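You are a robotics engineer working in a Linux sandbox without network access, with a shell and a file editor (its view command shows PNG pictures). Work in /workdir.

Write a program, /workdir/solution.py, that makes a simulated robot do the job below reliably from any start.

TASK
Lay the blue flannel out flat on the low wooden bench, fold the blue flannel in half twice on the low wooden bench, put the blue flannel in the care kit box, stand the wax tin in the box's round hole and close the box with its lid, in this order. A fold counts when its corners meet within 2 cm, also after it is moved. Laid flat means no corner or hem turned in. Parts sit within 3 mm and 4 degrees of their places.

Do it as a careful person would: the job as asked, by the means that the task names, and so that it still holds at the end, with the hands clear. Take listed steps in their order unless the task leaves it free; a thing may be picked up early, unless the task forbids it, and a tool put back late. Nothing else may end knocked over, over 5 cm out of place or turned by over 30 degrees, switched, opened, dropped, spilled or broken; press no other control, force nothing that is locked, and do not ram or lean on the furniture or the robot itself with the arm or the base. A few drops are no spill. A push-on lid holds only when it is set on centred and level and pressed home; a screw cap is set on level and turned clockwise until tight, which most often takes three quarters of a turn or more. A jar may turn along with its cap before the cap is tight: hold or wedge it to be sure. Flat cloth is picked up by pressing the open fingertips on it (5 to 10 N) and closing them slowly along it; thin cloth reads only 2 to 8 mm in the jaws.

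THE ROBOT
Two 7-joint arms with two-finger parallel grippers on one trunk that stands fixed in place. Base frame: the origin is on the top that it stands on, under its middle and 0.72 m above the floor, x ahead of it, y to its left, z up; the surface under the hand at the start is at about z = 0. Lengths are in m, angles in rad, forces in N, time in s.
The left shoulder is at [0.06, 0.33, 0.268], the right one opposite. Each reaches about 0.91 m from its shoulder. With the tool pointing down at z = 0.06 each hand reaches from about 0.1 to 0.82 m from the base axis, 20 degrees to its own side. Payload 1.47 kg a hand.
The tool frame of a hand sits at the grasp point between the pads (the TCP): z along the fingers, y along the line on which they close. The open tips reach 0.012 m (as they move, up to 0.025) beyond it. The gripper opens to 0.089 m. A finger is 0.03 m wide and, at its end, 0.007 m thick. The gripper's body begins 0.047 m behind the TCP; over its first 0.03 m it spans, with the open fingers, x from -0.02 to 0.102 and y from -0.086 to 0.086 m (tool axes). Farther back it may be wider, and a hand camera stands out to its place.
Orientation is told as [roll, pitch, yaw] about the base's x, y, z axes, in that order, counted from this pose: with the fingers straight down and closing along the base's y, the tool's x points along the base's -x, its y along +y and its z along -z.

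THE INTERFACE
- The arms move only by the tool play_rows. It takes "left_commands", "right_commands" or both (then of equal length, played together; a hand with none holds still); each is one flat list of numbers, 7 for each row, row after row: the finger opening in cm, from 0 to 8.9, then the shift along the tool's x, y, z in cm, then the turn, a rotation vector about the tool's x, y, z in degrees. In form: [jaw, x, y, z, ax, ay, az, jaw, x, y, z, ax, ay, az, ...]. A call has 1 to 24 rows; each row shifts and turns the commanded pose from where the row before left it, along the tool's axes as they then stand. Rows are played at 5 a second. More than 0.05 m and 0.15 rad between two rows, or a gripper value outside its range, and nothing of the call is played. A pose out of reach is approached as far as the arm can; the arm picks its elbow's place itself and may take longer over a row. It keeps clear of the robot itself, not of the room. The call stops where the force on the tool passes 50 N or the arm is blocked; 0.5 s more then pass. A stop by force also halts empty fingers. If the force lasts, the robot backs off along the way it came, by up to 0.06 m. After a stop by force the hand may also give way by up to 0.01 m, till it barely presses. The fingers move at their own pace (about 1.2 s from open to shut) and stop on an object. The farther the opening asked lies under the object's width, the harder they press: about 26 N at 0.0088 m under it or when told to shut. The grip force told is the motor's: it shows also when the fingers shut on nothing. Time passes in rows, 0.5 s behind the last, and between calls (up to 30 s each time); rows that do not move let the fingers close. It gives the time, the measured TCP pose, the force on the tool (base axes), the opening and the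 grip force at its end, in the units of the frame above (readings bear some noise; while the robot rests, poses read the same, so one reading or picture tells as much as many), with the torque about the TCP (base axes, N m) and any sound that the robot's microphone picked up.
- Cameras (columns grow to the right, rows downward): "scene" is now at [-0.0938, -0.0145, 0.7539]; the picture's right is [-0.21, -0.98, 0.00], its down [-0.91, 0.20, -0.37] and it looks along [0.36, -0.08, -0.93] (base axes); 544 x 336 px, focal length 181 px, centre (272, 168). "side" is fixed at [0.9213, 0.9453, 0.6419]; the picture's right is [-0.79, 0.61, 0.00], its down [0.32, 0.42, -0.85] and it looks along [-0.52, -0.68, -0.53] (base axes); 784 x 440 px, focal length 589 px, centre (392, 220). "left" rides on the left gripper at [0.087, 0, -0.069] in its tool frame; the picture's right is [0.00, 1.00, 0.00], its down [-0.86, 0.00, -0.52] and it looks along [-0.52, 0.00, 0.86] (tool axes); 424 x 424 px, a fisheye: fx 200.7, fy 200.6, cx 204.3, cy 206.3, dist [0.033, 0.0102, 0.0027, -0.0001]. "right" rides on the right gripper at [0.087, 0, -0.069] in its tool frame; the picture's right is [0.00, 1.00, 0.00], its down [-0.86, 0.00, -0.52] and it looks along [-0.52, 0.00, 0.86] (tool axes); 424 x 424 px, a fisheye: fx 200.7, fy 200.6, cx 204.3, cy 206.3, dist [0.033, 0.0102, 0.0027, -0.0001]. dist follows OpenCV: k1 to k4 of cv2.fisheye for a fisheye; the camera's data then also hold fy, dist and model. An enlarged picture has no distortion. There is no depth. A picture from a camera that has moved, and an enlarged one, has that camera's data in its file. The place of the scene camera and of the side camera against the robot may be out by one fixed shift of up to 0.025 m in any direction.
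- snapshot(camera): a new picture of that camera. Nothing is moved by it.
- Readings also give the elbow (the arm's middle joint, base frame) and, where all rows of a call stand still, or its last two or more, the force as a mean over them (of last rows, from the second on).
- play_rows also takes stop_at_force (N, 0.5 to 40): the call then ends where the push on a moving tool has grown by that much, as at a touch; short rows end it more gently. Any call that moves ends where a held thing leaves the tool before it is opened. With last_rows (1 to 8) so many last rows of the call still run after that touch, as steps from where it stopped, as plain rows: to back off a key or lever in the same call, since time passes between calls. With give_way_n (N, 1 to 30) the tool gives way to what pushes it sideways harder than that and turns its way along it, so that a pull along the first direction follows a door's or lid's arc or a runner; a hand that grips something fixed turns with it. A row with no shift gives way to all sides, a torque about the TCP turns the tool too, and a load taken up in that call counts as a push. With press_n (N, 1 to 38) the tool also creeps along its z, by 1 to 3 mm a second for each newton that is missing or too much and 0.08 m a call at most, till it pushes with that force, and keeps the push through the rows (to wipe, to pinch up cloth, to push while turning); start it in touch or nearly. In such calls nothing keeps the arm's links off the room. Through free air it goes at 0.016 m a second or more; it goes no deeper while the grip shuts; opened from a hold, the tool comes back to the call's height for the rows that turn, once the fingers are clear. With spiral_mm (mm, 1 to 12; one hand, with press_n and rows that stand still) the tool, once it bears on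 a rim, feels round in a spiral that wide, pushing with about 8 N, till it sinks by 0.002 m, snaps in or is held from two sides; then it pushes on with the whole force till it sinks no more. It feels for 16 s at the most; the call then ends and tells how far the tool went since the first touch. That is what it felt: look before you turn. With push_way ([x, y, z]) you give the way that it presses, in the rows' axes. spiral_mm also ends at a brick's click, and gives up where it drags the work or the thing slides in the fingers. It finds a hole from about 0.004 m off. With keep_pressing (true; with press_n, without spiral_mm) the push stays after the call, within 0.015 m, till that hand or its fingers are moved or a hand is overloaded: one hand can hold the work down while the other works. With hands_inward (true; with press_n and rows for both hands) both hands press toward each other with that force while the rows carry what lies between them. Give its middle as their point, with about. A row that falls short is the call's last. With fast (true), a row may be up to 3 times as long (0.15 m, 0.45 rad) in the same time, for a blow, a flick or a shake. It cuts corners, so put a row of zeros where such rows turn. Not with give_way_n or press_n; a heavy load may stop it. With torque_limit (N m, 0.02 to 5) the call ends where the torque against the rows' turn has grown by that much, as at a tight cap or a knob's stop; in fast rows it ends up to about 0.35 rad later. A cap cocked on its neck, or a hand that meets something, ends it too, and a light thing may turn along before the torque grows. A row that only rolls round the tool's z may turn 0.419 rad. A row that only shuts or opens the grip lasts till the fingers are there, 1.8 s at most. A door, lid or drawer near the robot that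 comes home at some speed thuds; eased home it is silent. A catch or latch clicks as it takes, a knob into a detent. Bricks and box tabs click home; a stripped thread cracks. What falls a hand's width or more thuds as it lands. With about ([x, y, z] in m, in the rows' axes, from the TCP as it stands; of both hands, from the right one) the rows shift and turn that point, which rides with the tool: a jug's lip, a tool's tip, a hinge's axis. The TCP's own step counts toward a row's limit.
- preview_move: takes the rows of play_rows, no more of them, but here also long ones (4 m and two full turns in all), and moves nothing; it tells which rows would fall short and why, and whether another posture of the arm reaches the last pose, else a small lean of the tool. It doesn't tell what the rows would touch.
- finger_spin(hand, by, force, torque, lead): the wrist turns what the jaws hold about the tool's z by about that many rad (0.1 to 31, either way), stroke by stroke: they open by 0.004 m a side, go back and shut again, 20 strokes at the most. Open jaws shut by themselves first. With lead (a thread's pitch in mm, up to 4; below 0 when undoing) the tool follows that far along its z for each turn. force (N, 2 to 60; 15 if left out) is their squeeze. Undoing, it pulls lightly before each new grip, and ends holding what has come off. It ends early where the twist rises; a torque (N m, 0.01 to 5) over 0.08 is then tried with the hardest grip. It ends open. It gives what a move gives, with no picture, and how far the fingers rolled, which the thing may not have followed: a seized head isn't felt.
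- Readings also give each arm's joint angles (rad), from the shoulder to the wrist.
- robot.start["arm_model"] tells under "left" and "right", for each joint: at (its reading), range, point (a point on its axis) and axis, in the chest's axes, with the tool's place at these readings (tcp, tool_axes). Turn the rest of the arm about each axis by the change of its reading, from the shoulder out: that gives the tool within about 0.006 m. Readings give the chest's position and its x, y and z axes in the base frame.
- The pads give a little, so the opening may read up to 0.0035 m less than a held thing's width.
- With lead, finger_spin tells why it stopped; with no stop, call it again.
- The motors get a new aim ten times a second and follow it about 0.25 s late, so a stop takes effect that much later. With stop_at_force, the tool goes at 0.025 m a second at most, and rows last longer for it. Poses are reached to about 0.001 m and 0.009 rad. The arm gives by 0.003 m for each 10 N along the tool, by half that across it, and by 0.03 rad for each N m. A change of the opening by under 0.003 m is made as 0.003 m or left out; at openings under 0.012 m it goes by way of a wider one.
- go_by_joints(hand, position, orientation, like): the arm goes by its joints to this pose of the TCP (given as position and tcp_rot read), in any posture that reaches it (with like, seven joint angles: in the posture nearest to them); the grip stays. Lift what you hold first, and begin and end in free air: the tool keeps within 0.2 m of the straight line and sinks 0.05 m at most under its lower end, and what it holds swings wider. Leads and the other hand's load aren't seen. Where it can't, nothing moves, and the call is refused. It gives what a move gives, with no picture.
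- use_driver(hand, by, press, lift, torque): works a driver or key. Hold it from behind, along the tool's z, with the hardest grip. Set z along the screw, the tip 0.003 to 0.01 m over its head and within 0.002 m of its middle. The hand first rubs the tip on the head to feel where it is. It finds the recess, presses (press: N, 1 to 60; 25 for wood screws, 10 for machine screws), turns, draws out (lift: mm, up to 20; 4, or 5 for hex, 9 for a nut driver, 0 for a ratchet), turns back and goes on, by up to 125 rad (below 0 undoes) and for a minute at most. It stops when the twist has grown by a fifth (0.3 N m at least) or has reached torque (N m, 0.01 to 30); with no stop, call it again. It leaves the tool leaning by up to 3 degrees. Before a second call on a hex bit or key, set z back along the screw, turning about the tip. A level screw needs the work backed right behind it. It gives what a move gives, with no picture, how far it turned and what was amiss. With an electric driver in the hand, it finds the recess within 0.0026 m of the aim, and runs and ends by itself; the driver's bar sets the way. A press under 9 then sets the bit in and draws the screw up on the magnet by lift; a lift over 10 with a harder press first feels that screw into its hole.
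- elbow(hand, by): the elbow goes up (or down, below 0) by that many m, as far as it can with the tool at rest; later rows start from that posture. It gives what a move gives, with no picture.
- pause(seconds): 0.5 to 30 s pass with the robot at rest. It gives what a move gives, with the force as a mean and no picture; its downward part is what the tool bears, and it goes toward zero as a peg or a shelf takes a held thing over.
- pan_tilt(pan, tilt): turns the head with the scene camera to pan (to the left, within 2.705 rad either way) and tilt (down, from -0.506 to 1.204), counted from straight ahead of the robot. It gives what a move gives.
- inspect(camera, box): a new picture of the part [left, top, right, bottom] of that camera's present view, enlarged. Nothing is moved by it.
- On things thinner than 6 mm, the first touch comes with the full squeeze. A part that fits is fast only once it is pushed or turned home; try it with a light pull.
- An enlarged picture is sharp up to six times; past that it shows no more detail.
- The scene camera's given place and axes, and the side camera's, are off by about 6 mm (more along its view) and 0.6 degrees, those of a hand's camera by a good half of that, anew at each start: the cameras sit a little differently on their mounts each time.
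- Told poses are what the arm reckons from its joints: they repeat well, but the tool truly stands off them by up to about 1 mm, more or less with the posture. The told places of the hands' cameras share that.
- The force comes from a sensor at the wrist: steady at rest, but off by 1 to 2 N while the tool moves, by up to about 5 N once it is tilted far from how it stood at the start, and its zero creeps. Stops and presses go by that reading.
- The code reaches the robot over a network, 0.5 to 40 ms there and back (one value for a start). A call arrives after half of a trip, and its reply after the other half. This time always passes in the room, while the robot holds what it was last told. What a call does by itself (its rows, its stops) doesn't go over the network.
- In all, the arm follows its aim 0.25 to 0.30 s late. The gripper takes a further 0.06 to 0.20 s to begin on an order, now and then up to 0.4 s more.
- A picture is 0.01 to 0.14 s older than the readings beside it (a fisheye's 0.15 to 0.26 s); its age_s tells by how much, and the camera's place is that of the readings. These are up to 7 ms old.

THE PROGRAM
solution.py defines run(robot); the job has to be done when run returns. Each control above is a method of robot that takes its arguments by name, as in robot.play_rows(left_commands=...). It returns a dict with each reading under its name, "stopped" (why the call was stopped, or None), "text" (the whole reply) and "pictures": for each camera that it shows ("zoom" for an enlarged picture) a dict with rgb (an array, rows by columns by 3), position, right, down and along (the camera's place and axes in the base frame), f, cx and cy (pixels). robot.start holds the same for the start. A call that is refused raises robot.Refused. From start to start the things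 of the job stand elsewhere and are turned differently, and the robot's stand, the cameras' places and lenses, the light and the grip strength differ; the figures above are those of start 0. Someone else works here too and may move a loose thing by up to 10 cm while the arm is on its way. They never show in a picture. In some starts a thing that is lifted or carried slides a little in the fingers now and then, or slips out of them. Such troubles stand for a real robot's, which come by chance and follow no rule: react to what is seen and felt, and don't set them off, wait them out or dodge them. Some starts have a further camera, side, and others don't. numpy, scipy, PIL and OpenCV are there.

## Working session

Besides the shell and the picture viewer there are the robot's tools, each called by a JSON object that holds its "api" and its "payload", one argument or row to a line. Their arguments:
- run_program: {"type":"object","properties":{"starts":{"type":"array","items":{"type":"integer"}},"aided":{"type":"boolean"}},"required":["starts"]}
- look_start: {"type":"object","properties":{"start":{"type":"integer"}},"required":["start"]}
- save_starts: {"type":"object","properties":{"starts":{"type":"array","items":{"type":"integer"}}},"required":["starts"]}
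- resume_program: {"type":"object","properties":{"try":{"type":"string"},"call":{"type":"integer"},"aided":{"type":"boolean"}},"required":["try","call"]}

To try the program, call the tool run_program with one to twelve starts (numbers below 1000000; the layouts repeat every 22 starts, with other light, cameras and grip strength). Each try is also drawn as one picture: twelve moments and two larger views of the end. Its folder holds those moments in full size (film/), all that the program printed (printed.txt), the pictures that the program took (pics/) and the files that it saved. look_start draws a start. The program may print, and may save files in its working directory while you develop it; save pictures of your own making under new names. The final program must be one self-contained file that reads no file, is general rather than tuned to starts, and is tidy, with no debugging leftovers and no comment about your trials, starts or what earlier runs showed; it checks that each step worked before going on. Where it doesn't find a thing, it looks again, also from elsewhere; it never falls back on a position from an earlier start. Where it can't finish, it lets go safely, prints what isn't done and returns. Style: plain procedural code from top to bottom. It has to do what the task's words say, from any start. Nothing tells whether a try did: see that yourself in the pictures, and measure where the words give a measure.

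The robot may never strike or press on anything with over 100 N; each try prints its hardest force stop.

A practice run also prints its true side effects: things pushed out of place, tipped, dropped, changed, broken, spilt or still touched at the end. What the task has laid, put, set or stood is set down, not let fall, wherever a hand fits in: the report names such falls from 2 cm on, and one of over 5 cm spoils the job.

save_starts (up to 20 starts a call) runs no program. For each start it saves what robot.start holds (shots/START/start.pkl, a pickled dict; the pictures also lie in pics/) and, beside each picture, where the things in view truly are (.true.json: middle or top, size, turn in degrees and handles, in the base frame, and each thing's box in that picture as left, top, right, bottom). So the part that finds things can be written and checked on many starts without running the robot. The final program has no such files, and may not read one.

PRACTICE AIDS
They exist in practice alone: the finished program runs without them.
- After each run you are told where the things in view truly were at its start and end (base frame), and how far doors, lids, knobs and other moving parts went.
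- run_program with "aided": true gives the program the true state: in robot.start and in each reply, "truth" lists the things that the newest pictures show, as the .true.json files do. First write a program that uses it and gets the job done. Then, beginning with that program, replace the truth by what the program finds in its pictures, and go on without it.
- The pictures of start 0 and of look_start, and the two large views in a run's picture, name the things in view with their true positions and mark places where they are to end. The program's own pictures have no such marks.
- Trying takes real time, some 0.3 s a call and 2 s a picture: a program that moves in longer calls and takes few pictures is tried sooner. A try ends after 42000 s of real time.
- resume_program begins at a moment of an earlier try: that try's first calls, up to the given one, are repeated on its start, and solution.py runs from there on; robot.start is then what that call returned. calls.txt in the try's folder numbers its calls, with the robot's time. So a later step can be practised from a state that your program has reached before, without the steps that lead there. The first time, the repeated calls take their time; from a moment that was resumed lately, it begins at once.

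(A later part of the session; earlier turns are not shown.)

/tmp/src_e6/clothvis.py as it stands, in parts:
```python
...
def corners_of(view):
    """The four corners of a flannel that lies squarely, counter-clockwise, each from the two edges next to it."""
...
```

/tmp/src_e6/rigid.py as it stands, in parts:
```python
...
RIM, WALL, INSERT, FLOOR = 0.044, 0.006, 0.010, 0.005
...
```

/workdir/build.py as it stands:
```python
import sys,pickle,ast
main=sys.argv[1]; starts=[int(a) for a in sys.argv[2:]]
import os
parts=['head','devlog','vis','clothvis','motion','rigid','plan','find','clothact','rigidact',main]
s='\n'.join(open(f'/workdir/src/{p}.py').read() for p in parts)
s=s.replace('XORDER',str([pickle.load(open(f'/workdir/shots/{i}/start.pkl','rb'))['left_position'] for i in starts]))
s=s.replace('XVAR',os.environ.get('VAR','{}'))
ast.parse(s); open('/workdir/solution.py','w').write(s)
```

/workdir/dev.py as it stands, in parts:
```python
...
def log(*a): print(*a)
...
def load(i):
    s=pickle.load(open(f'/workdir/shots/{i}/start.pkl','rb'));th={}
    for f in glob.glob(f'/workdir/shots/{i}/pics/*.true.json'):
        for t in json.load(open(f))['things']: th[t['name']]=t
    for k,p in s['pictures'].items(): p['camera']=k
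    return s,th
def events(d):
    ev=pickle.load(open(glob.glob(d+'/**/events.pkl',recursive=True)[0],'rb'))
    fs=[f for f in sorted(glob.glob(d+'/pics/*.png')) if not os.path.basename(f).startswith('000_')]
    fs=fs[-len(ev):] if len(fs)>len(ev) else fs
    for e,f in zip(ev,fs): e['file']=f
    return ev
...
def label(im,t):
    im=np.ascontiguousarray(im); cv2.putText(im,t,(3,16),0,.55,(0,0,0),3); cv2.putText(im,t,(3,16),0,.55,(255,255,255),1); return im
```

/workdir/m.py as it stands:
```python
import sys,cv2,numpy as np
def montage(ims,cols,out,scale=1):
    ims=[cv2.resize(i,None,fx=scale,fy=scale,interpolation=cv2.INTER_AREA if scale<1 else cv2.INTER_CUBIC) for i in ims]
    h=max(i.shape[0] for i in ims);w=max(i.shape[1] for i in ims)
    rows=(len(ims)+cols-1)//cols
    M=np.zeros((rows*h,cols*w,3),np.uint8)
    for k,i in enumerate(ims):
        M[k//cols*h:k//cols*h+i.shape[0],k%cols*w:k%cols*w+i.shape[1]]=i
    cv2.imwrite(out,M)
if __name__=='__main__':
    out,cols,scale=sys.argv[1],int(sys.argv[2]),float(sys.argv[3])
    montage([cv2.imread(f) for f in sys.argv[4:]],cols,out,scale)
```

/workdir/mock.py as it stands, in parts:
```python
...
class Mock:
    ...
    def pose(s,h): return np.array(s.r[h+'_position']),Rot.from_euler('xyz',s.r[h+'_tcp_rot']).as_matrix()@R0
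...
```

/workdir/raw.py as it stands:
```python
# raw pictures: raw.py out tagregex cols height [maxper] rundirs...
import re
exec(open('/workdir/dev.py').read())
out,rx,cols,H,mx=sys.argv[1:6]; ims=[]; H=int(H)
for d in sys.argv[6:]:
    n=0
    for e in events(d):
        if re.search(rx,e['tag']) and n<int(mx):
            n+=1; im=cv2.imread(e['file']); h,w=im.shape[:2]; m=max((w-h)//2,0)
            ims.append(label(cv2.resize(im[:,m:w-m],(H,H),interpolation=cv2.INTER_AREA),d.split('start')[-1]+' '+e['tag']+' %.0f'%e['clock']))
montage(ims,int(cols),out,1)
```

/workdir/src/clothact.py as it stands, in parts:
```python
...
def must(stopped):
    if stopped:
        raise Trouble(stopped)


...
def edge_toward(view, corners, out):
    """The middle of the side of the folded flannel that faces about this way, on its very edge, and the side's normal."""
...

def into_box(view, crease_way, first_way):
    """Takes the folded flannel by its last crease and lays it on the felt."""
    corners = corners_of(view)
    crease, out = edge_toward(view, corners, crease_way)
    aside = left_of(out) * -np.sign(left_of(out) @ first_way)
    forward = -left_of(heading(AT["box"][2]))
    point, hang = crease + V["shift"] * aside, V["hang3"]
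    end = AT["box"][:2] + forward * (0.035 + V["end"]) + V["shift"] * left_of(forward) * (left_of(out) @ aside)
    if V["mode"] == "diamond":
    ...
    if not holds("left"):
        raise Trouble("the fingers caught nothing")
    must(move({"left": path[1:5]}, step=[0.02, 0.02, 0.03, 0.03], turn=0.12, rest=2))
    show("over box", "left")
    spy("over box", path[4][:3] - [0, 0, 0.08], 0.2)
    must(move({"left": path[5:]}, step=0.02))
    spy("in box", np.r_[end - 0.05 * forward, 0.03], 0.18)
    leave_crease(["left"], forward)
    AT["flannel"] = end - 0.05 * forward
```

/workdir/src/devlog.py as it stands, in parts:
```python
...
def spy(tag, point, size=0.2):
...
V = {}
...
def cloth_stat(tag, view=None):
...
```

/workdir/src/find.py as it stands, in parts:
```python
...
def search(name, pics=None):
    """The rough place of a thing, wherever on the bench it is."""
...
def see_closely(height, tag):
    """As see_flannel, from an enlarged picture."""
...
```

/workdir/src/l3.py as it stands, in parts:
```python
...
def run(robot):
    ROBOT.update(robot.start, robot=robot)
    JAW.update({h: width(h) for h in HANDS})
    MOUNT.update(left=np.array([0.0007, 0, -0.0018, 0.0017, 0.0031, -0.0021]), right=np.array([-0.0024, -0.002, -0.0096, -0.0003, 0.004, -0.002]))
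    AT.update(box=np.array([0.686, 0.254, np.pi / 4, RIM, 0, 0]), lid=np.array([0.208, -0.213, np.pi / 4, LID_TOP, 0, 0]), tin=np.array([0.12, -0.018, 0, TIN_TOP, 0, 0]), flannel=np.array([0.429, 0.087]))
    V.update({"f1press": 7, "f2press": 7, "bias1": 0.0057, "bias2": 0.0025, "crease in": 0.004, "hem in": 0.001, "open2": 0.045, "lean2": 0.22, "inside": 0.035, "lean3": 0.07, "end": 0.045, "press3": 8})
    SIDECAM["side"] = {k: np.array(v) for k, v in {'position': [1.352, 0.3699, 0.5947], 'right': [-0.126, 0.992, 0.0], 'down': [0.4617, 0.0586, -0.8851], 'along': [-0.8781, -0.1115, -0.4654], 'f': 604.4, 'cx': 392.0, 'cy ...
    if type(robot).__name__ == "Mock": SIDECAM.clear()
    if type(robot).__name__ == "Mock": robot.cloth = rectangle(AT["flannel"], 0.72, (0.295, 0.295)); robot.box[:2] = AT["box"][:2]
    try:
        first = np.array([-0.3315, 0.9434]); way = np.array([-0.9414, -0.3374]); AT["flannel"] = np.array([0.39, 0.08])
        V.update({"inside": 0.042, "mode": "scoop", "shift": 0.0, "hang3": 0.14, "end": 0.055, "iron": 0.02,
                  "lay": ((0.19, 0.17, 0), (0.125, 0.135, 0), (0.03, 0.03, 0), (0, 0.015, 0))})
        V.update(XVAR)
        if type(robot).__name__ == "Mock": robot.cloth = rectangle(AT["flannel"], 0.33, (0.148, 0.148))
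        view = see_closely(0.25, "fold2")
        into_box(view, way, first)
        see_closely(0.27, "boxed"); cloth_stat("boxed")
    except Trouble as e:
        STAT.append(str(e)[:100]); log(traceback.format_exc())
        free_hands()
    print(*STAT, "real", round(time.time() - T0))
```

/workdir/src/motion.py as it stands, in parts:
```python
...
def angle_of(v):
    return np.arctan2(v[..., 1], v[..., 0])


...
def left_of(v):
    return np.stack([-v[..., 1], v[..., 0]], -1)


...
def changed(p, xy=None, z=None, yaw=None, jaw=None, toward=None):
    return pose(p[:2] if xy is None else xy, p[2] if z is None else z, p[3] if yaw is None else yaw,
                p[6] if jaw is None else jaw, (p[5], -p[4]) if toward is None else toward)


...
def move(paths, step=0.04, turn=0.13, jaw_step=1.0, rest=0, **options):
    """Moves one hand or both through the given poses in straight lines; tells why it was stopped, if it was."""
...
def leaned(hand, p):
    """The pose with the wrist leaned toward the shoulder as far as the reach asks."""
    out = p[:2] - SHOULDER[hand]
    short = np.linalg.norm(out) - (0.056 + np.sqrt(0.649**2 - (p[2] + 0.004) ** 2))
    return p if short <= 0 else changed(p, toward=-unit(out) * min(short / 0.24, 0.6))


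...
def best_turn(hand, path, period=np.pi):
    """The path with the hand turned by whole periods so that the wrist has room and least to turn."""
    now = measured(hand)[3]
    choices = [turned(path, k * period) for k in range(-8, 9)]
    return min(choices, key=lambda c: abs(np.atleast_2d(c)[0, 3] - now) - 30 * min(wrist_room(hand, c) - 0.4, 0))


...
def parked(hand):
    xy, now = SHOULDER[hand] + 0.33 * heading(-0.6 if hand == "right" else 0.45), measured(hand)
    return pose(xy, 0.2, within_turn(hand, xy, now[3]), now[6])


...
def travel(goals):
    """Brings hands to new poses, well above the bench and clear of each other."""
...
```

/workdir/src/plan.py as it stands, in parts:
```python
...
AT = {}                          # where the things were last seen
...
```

```bash
cd /workdir; d=$(ls -d runs/* | tail -4); python3 raw.py /tmp/a.png "boxed zoom|scoop|box$" 4 330 20 $d; grep -hE "over box|boxed true" $(for x in $d; do echo $x/log.txt; done) | cut -c1-150
```

```text
[ 295.3   533] over box left [ 0.6133  0.326   0.2009 -2.349   0.0085  0.0015  0.    ] F [-0.2, -0.2, -1.0] w 0.0031 28.1 q [0.326, 0.298, -0.363, 1.6
[ 295.3   534] over box true [[0.68, 0.364, 0.079], [0.642, 0.39, 0.083], [0.642, 0.38, 0.068], [0.652, 0.37, 0.065]] 0.224 0.07
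[ 305.0   650] boxed true [[0.748, 0.304, 0.007], [0.722, 0.31, 0.015], [0.717, 0.313, 0.01], [0.716, 0.314, 0.006]] 0.25 0.037
[ 295.2   194] over box left [ 0.635   0.349   0.2008 -2.354   0.0028  0.0057  0.    ] F [0.0, -0.4, -1.4] w 0.0031 27.6 q [0.328, 0.393, -0.44, 1.571
[ 295.2   195] over box true [[0.668, 0.376, 0.081], [0.658, 0.392, 0.089], [0.666, 0.391, 0.073], [0.664, 0.382, 0.069]] 0.229 0.08
[ 306.4   286] boxed true [[0.722, 0.313, 0.008], [0.736, 0.325, 0.016], [0.725, 0.339, 0.008], [0.716, 0.334, 0.007]] 0.26 0.035
[ 297.0   153] over box left [ 0.7117  0.4143  0.2484 -3.1432 -0.     -0.017   0.    ] F [-0.1, -0.3, -0.9] w 0.0037 28.6 q [0.138, 0.768, -0.555, 0.8
[ 297.0   154] over box true [[0.741, 0.399, 0.086], [0.724, 0.429, 0.088], [0.732, 0.415, 0.083], [0.739, 0.406, 0.083]] 0.27 0.08
[ 307.5   249] boxed true [[0.739, 0.278, 0.006], [0.712, 0.283, 0.013], [0.716, 0.289, 0.007], [0.728, 0.285, 0.007]] 0.24 0.045
[ 299.7   253] over box left [ 0.615   0.3245  0.2013 -0.787   0.0071 -0.      0.    ] F [0.0, -0.3, -1.1] w 0.0025 9.8 q [0.188, 0.291, -0.202, 1.681
[ 299.7   254] over box true [[0.617, 0.295, 0.048], [0.621, 0.375, 0.09], [0.515, 0.253, 0.008], [0.564, 0.185, 0.001]] 0.217 0.23
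[ 312.6   352] boxed true [[0.668, 0.281, 0.006], [0.73, 0.312, 0.006], [0.538, 0.268, 0.015], [0.573, 0.152, 0.034]] 0.3 0.064
```

View /tmp/a.png

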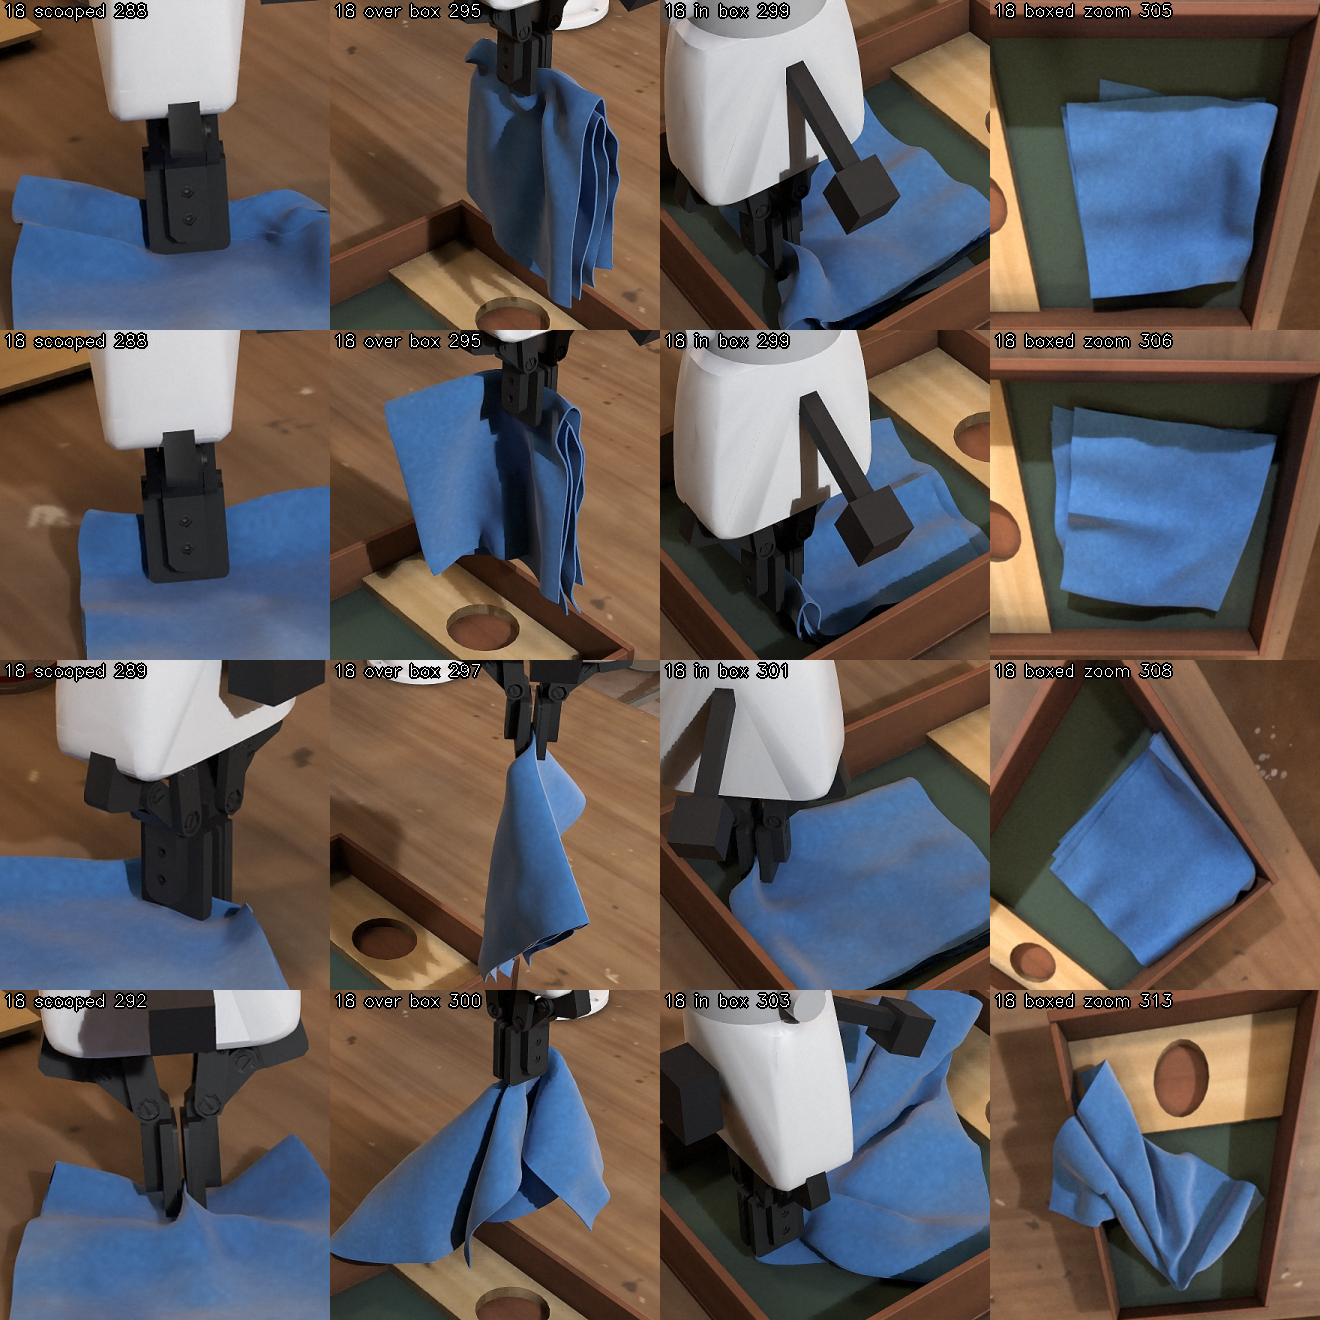

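```bash
cd /workdir; cat > cs.py <<'E'
# corner offsets from corner 0 along/across a way: cs.py angle_deg tagregex rundirs
import sys,re,ast,numpy as np
a=np.radians(float(sys.argv[1])); w=np.array([np.cos(a),np.sin(a)]); n=np.array([-w[1],w[0]])
for d in sys.argv[3:]:
    for l in open(d+'/log.txt'):
        m=re.match(r'\[.*?\] (.*) true (\[\[.*\]\]) (\S+) (\S+)',l)
        if m and re.search(sys.argv[2],m[1]):
            c=np.array(ast.literal_eval(m[2])); r=c[:,:2]-c[:,:2].mean(0)
            D=np.linalg.norm(c[:,None]-c[None],axis=-1)
            print(d[5:],'%-10s'%m[1],'way',np.round(r@w*1000).astype(int),'lat',np.round(r@n*1000).astype(int),'z',np.round(c[:,2]*1000).astype(int),'max %.0f'%(D.max()*1000),m[3],m[4])
E
python3 cs.py -45 "box" runs/011_* runs/012_* runs/013_*; python3 cs.py -90 "box" runs/014_*; python3 cs.py 199.7 "f2|fold2|scoop" runs/011_*
python3 - <<'E'
exec(open('/workdir/dev.py').read())
ims=[]
for d,t in (('012','in box'),('013','in box'),('014','in box'),('014','over box')):
  for e in events('runs/%s_start18'%d):
    if e['tag']==t: ims.append(label(cv2.imread(e['file']),d+t))
montage(ims,2,'/tmp/a.png',1)
E
```

```text
011_start18 over box   way [ 36 -16 -17  -3] lat [ 24   1 -13 -12] z [ 9 15 15 15] max 64 0.157 0.1
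011_start18 in box     way [15  2 -8 -9] lat [ 22  -1  -9 -12] z [11 14 10  7] max 42 0.048 0.24
011_start18 boxed      way [16  1 -8 -9] lat [ 22  -1  -9 -12] z [12 14 10  7] max 42 0.27 0.034
012_start18 over box   way [ 27 -18 -11   3] lat [10  1 -6 -6] z [79 83 68 65] max 46 0.224 0.07
012_start18 in box     way [ 30  -8 -10 -11] lat [16 -6 -5 -4] z [ 9 14 10  6] max 46 0.038 0.21
012_start18 boxed      way [ 20  -2  -8 -10] lat [11 -3 -4 -4] z [ 7 15 10  6] max 34 0.25 0.037
013_start18 over box   way [ 9 -9 -3  2] lat [-4  1  5 -2] z [81 89 73 69] max 23 0.229 0.08
013_start18 in box     way [  9   8  -7 -11] lat [-12   6   8  -2] z [ 9 17  9  8] max 25 0.045 0.23
013_start18 boxed      way [  8  10  -8 -11] lat [-12   6   8  -2] z [ 8 16  8  7] max 26 0.26 0.035
014_start18 over box   way [ 13 -17  -3   6] lat [  7 -10  -2   5] z [86 88 83 83] max 35 0.27 0.08
014_start18 in box     way [13 -8 -7  2] lat [ 12 -10  -6   3] z [ 6 12  7  6] max 31 0.036 0.24
014_start18 boxed      way [ 6  1 -5 -1] lat [ 15 -12  -8   4] z [ 6 13  7  7] max 28 0.24 0.045
011_start18 f2 pinched way [ 131 -127 -134  131] lat [ 0  2  1 -3] z [2 6 2 1] max 265 0.025 0.46
011_start18 f2 top     way [ 15 -16  -2   3] lat [-5  5  0 -1] z [29 43 25 26] max 36 0.182 0.07
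011_start18 f2 landed  way [10  3 -7 -7] lat [ 0  5  0 -5] z [1 8 3 1] max 17 0.03 0.25
011_start18 fold2      way [11  3 -7 -7] lat [ 0  5  0 -5] z [1 9 3 1] max 18 0.27 0.023
011_start18 scooped    way [11  3 -7 -7] lat [ 1  4  0 -5] z [1 8 3 1] max 19 0.029 0.22
```

View /tmp/a.png

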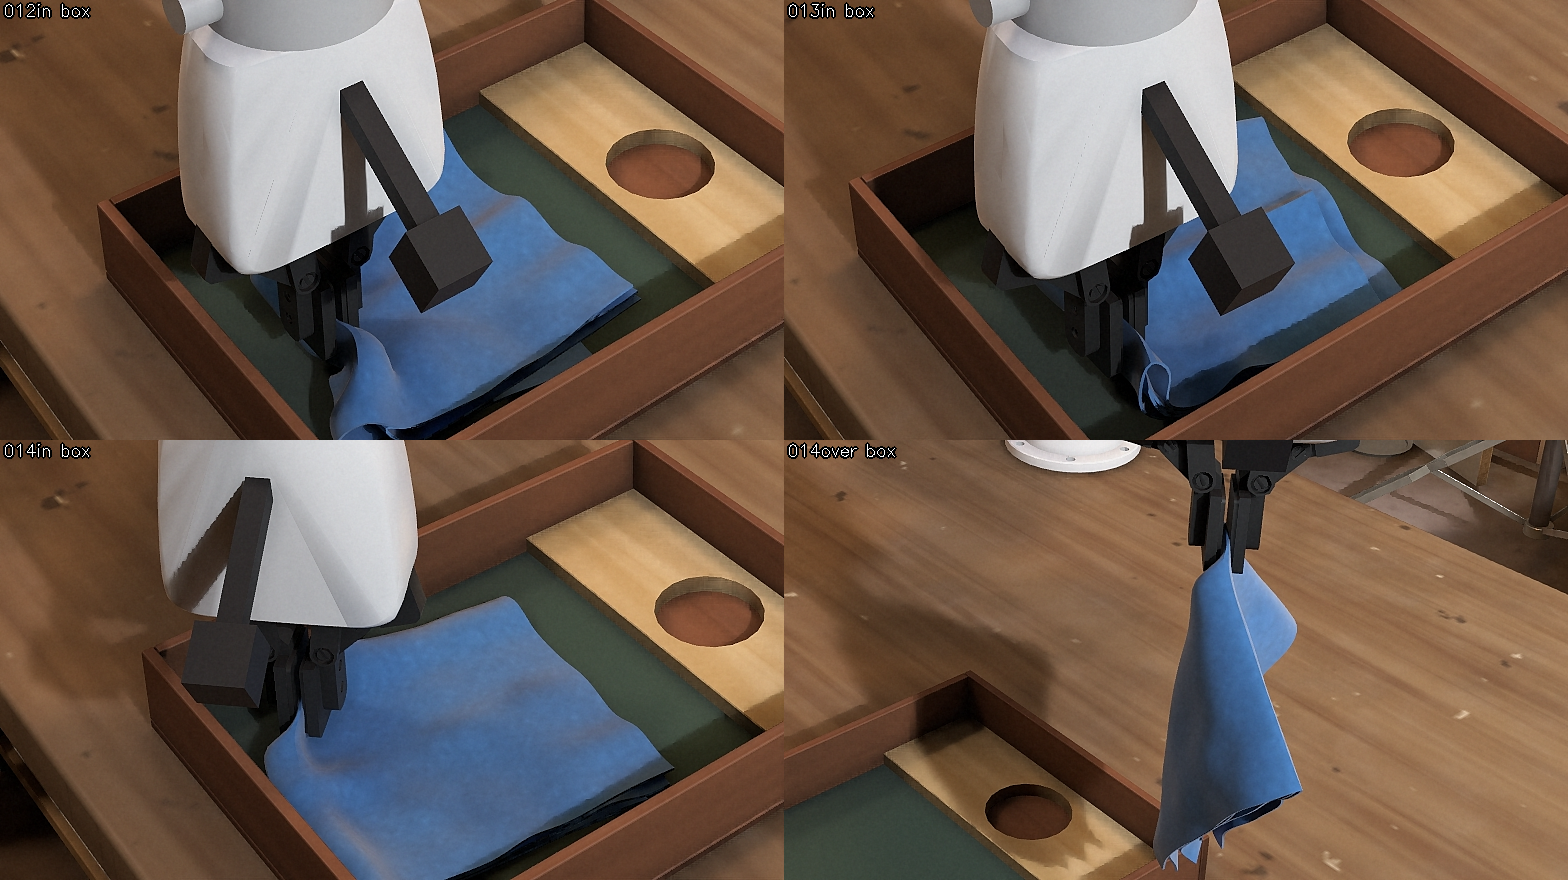

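```bash
cd /workdir && python3 - <<'E'
s=open('src/clothact.py').read()
i=s.index('def into_box(')
s=s[:i]+'''def pat(point, out, floor):
    """Presses a crease flat at this point of its edge."""
    down = pose(point - V["pat in"] * out, floor + 0.012, angle_of(out) + np.pi / 2 * V["pat yaw"], 0)
    path = best_turn("left", [changed(down, xy=down[:2] - 0.02 * out, z=z) for z in (0.09, floor + 0.036)] + [down, changed(down, z=floor + 0.001)])
    path = [leaned("left", p) for p in path]
    travel({"left": path[0], "right": parked("right")})
    must(move({"left": path[1:3]}, step=[0.03, 0.008], jaw_step=0.03))
    move({"left": path[3]}, step=0.003, stop_at_force=3)
    spy("patted", np.r_[point - 0.06 * out, 0.01], 0.15)
    move({"left": changed(path[2], z=0.09)}, step=0.02)


def flatten(view, ways, floor):
    """Presses both creases of the folded flannel flat, which draws its layers into line."""
    corners = corners_of(view)
    for way, across, k in [(ways[a], ways[1 - a], k) for a, k in V["pats"]]:
        point, out = edge_toward(view, corners, way)
        pat(point + k * left_of(out) * np.sign(left_of(out) @ across), out, floor)


'''+s[i:]
s=s.replace('''    AT["flannel"] = end - 0.05 * forward''','''    AT["flannel"] = end - 0.05 * forward
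    spin = Rot.from_euler("z", angle_of(forward) - angle_of(out)).as_matrix()[:2, :2]
    return spin @ crease_way, spin @ first_way''')
open('src/clothact.py','w').write(s)
s=open('src/l3.py').read()
s=s.replace('''        into_box(view, way, first)
        see_closely(0.27, "boxed"); cloth_stat("boxed")
''','''        if V["before"]:
            flatten(view, (way, first), 0.0)
            view = see_closely(0.25, "flattened"); cloth_stat("flattened")
        ways = into_box(view, way, first)
        view = see_closely(0.27, "boxed"); cloth_stat("boxed")
        flatten(view, ways, FLOOR)
        view = see_closely(0.27, "done"); cloth_stat("done")
''').replace('"iron": 0.02,','"iron": 0.01, "pat in": 0.012, "pat yaw": 0, "before": True, "pats": ((0, -0.05), (1, -0.05)),')
open('src/l3.py','w').write(s)
E
cat > /tmp/v1 <<'E'
{"shift":0.03,"end":0.04,"lay":((0.175,0.17,0),(0.125,0.135,0),(0.03,0.03,0),(0,0.015,0))}
E
cat > /tmp/v2 <<'E'
{"before":False,"mode":"diamond","inside":0.045,"hang3":0.19,"end":0.055,"lay":((0.25,0.225,0),(0.175,0.175,0),(0.03,0.03,0),(0,0.015,0))}
E
for v in 2 1; do VAR=$(cat /tmp/v$v) python3 build.py l3 && python3 mock.py 18; done; python3 -c "
import pickle;s=pickle.load(open('shots/0/start.pkl','rb'));print([j['range'] for j in s['arm_model']['left']['joints']] if 'joints' in s['arm_model']['left'] else s['arm_model']['left'])"
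```

```text
l2.5 boxed[150 150 150 150 212 212] o0.99 z10
 done[150 150 150 150 212 212] o0.99 z10
 real 1
18 clock 42
flattened[148 148 148 148 209 209] o0.99 z10
 l2.5 boxed[150 150 150 150 212 212] o0.99 z10
 done[150 150 150 150 212 212] o0.99 z10
 real 2
18 clock 55
{'at': [-0.99536, -0.39776, 0.5133, 2.16613, 0.20054, 1.32732, 2.57803], 'range': [[-3.05433, 3.05433], [-2.02458, 2.05949], [-3.05433, 3.05433], [-0.05236, 3.15905], [-3.05433, 3.05433], [-1.65806, 3.10669], [-3.05433, 3.05433]], 'point': [[0.06, 0.33, 0.0], [0.06, 0.33, 0.0], [-0.0018, 0.2348, 0.2702], [0.0428, 0.2561, 0.2879], [0.3474, 0.4306, 0.2803], [0.3474, 0.4306, 0.2803], [0.4121, 0.4712, 0.1836]], 'axis': [[0.0, 0.0, -1.0], [-0.8389, 0.5442, 0.0], [0.2108, 0.325, -0.9219], [-0.4845, 0.8539, 0.1902], [-0.8212, -0.5188, 0.2376], [-0.5348, 0.845, -0.0033], [-0.0049, 0.0009, 1.0]], 'slides': [False, False, False, False, False, False, False], 'tcp': [0.4128, 0.4711, 0.0338], 'tool_axes': [[-1.0, -0.0008, -0.0049], [-0.0008, 1.0, -0.0009], [0.0049, -0.0009, -1.0]]}
```

{"api": "resume_program", "payload": {
  "try": "011_start18",
  "call": 163,
  "aided": true
}}

```text
start 18: the program ran to its end; ended at 338 s after 48 calls; force stops 0; side effects: none; picture: runs/016_start18/film.png
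truly, at the start (base frame, m): blue flannel middle [0.408, 0.036, 0.02], its own corners [[0.391, -0.051, 0.009], [0.468, 0.023, 0.003], [0.429, 0.147, 0.001], [0.32, -0.008, 0.003]], 30% lying open; low wooden bench top [0.297, 0.17, 0.0], turned 45.0 degrees; care kit box inside top [0.711, 0.23, 0.005], turned 45.0 degrees; red wax tin middle [0.12, -0.018, 0.016], turned 53.0 degrees; maple box lid middle [0.208, -0.213, 0.018], turned -135.0 degrees
truly, at the end (base frame, m): blue flannel middle [0.711, 0.246, 0.013], its own corners [[0.703, 0.332, 0.006], [0.716, 0.338, 0.015], [0.706, 0.351, 0.008], [0.7, 0.344, 0.006]], 26% lying open; low wooden bench top [0.297, 0.17, 0.0], turned 45.0 degrees; care kit box inside top [0.707, 0.226, 0.005], turned 45.0 degrees; red wax tin middle [0.12, -0.018, 0.016], turned 53.0 degrees; maple box lid middle [0.208, -0.213, 0.018], turned -135.0 degrees; care kit box middle [0.682, 0.251, 0.022], turned 45.0 degrees
flattened[ 6 11 13 16 18 18] o0.27 z17
 l3.7 boxed[10 13 17 17 19 19] o0.25 z32
 done[ 9 12 17 18 19 19] o0.26 z32
 real 557
```

```bash
cd /workdir; VAR=$(cat /tmp/v2) python3 build.py l3
```

```text
(no output)
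```

{"api": "resume_program", "payload": {
  "try": "011_start18",
  "call": 163,
  "aided": true
}}

```text
start 18: the program ran to its end; ended at 328 s after 34 calls; force stops 0; side effects: none; picture: runs/017_start18/film.png
truly, at the start (base frame, m): blue flannel middle [0.408, 0.036, 0.02], its own corners [[0.391, -0.051, 0.009], [0.468, 0.023, 0.003], [0.429, 0.147, 0.001], [0.32, -0.008, 0.003]], 30% lying open; low wooden bench top [0.297, 0.17, 0.0], turned 45.0 degrees; care kit box inside top [0.711, 0.23, 0.005], turned 45.0 degrees; red wax tin middle [0.12, -0.018, 0.016], turned 53.0 degrees; maple box lid middle [0.208, -0.213, 0.018], turned -135.0 degrees
truly, at the end (base frame, m): blue flannel middle [0.734, 0.216, 0.01], its own corners [[0.78, 0.301, 0.02], [0.723, 0.31, 0.013], [0.728, 0.317, 0.007], [0.773, 0.308, 0.026]], 29% lying open; low wooden bench top [0.297, 0.17, 0.0], turned 45.0 degrees; care kit box inside top [0.717, 0.224, 0.005], turned 44.0 degrees; red wax tin middle [0.12, -0.018, 0.016], turned 53.0 degrees; maple box lid middle [0.208, -0.213, 0.018], turned -135.0 degrees; care kit box middle [0.692, 0.249, 0.022], turned 44.0 degrees
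l4.3 boxed[11 11 51 53 56 58] o0.29 z36
 done[10 12 50 52 56 58] o0.29 z36
 real 377
```

```bash
cd /workdir; d=$(ls -d runs/* | tail -2); python3 raw.py /tmp/a.png "(ned|boxed|done) zoom|patted|in box$" 5 310 20 $d; python3 cs.py -45 . $d
```

```text
016_start18 patted     way [-4  3  3 -2] lat [-9 -5  6  8] z [1 9 3 1] max 18 0.019 0.27
016_start18 patted     way [-4  3  4 -2] lat [-10  -5   7   8] z [1 9 3 1] max 18 0.018 0.27
016_start18 flattened  way [-4  3  4 -2] lat [-10  -5   7   8] z [1 9 3 1] max 18 0.27 0.017
016_start18 scooped    way [-2  3  2 -2] lat [-10  -4   7   8] z [1 8 3 1] max 18 0.026 0.22
016_start18 over box   way [ 10 -11  -4   5] lat [-5 -5  8  1] z [77 88 73 71] max 24 0.225 0.09
016_start18 in box     way [ 5  8 -6 -7] lat [-8  5  6 -3] z [ 6 15  8  7] max 19 0.043 0.23
016_start18 boxed      way [ 5  8 -7 -7] lat [-9  5  7 -3] z [ 6 15  8  6] max 19 0.25 0.032
016_start18 patted     way [ 5  9 -7 -7] lat [-8  4  7 -3] z [ 6 15  8  6] max 19 0.032 0.26
016_start18 patted     way [ 5  8 -7 -6] lat [-8  5  6 -3] z [ 6 15  8  6] max 19 0.032 0.26
016_start18 done       way [ 4  9 -7 -6] lat [-9  5  7 -2] z [ 6 15  8  6] max 19 0.26 0.032
017_start18 scooped    way [-4  3  4 -2] lat [-10  -5   7   8] z [1 9 3 1] max 18 0.023 0.25
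017_start18 over box   way [ 22 -30  -3  12] lat [  2   2 -10   5] z [88 90 85 82] max 52 0.273 0.09
017_start18 in box     way [ 28 -28 -19  19] lat [  9 -13  -5   9] z [31 13  9 37] max 63 0.038 0.27
017_start18 boxed      way [ 26 -20 -22  17] lat [ 15 -20 -11  16] z [20 13  7 26] max 58 0.29 0.036
017_start18 patted     way [ 26 -20 -22  16] lat [ 15 -19 -11  15] z [20 13  7 26] max 58 0.038 0.29
017_start18 patted     way [ 26 -21 -22  16] lat [ 15 -19 -11  15] z [20 13  7 26] max 58 0.036 0.29
017_start18 done       way [ 26 -21 -22  16] lat [ 15 -19 -11  15] z [20 13  7 26] max 58 0.29 0.036
```

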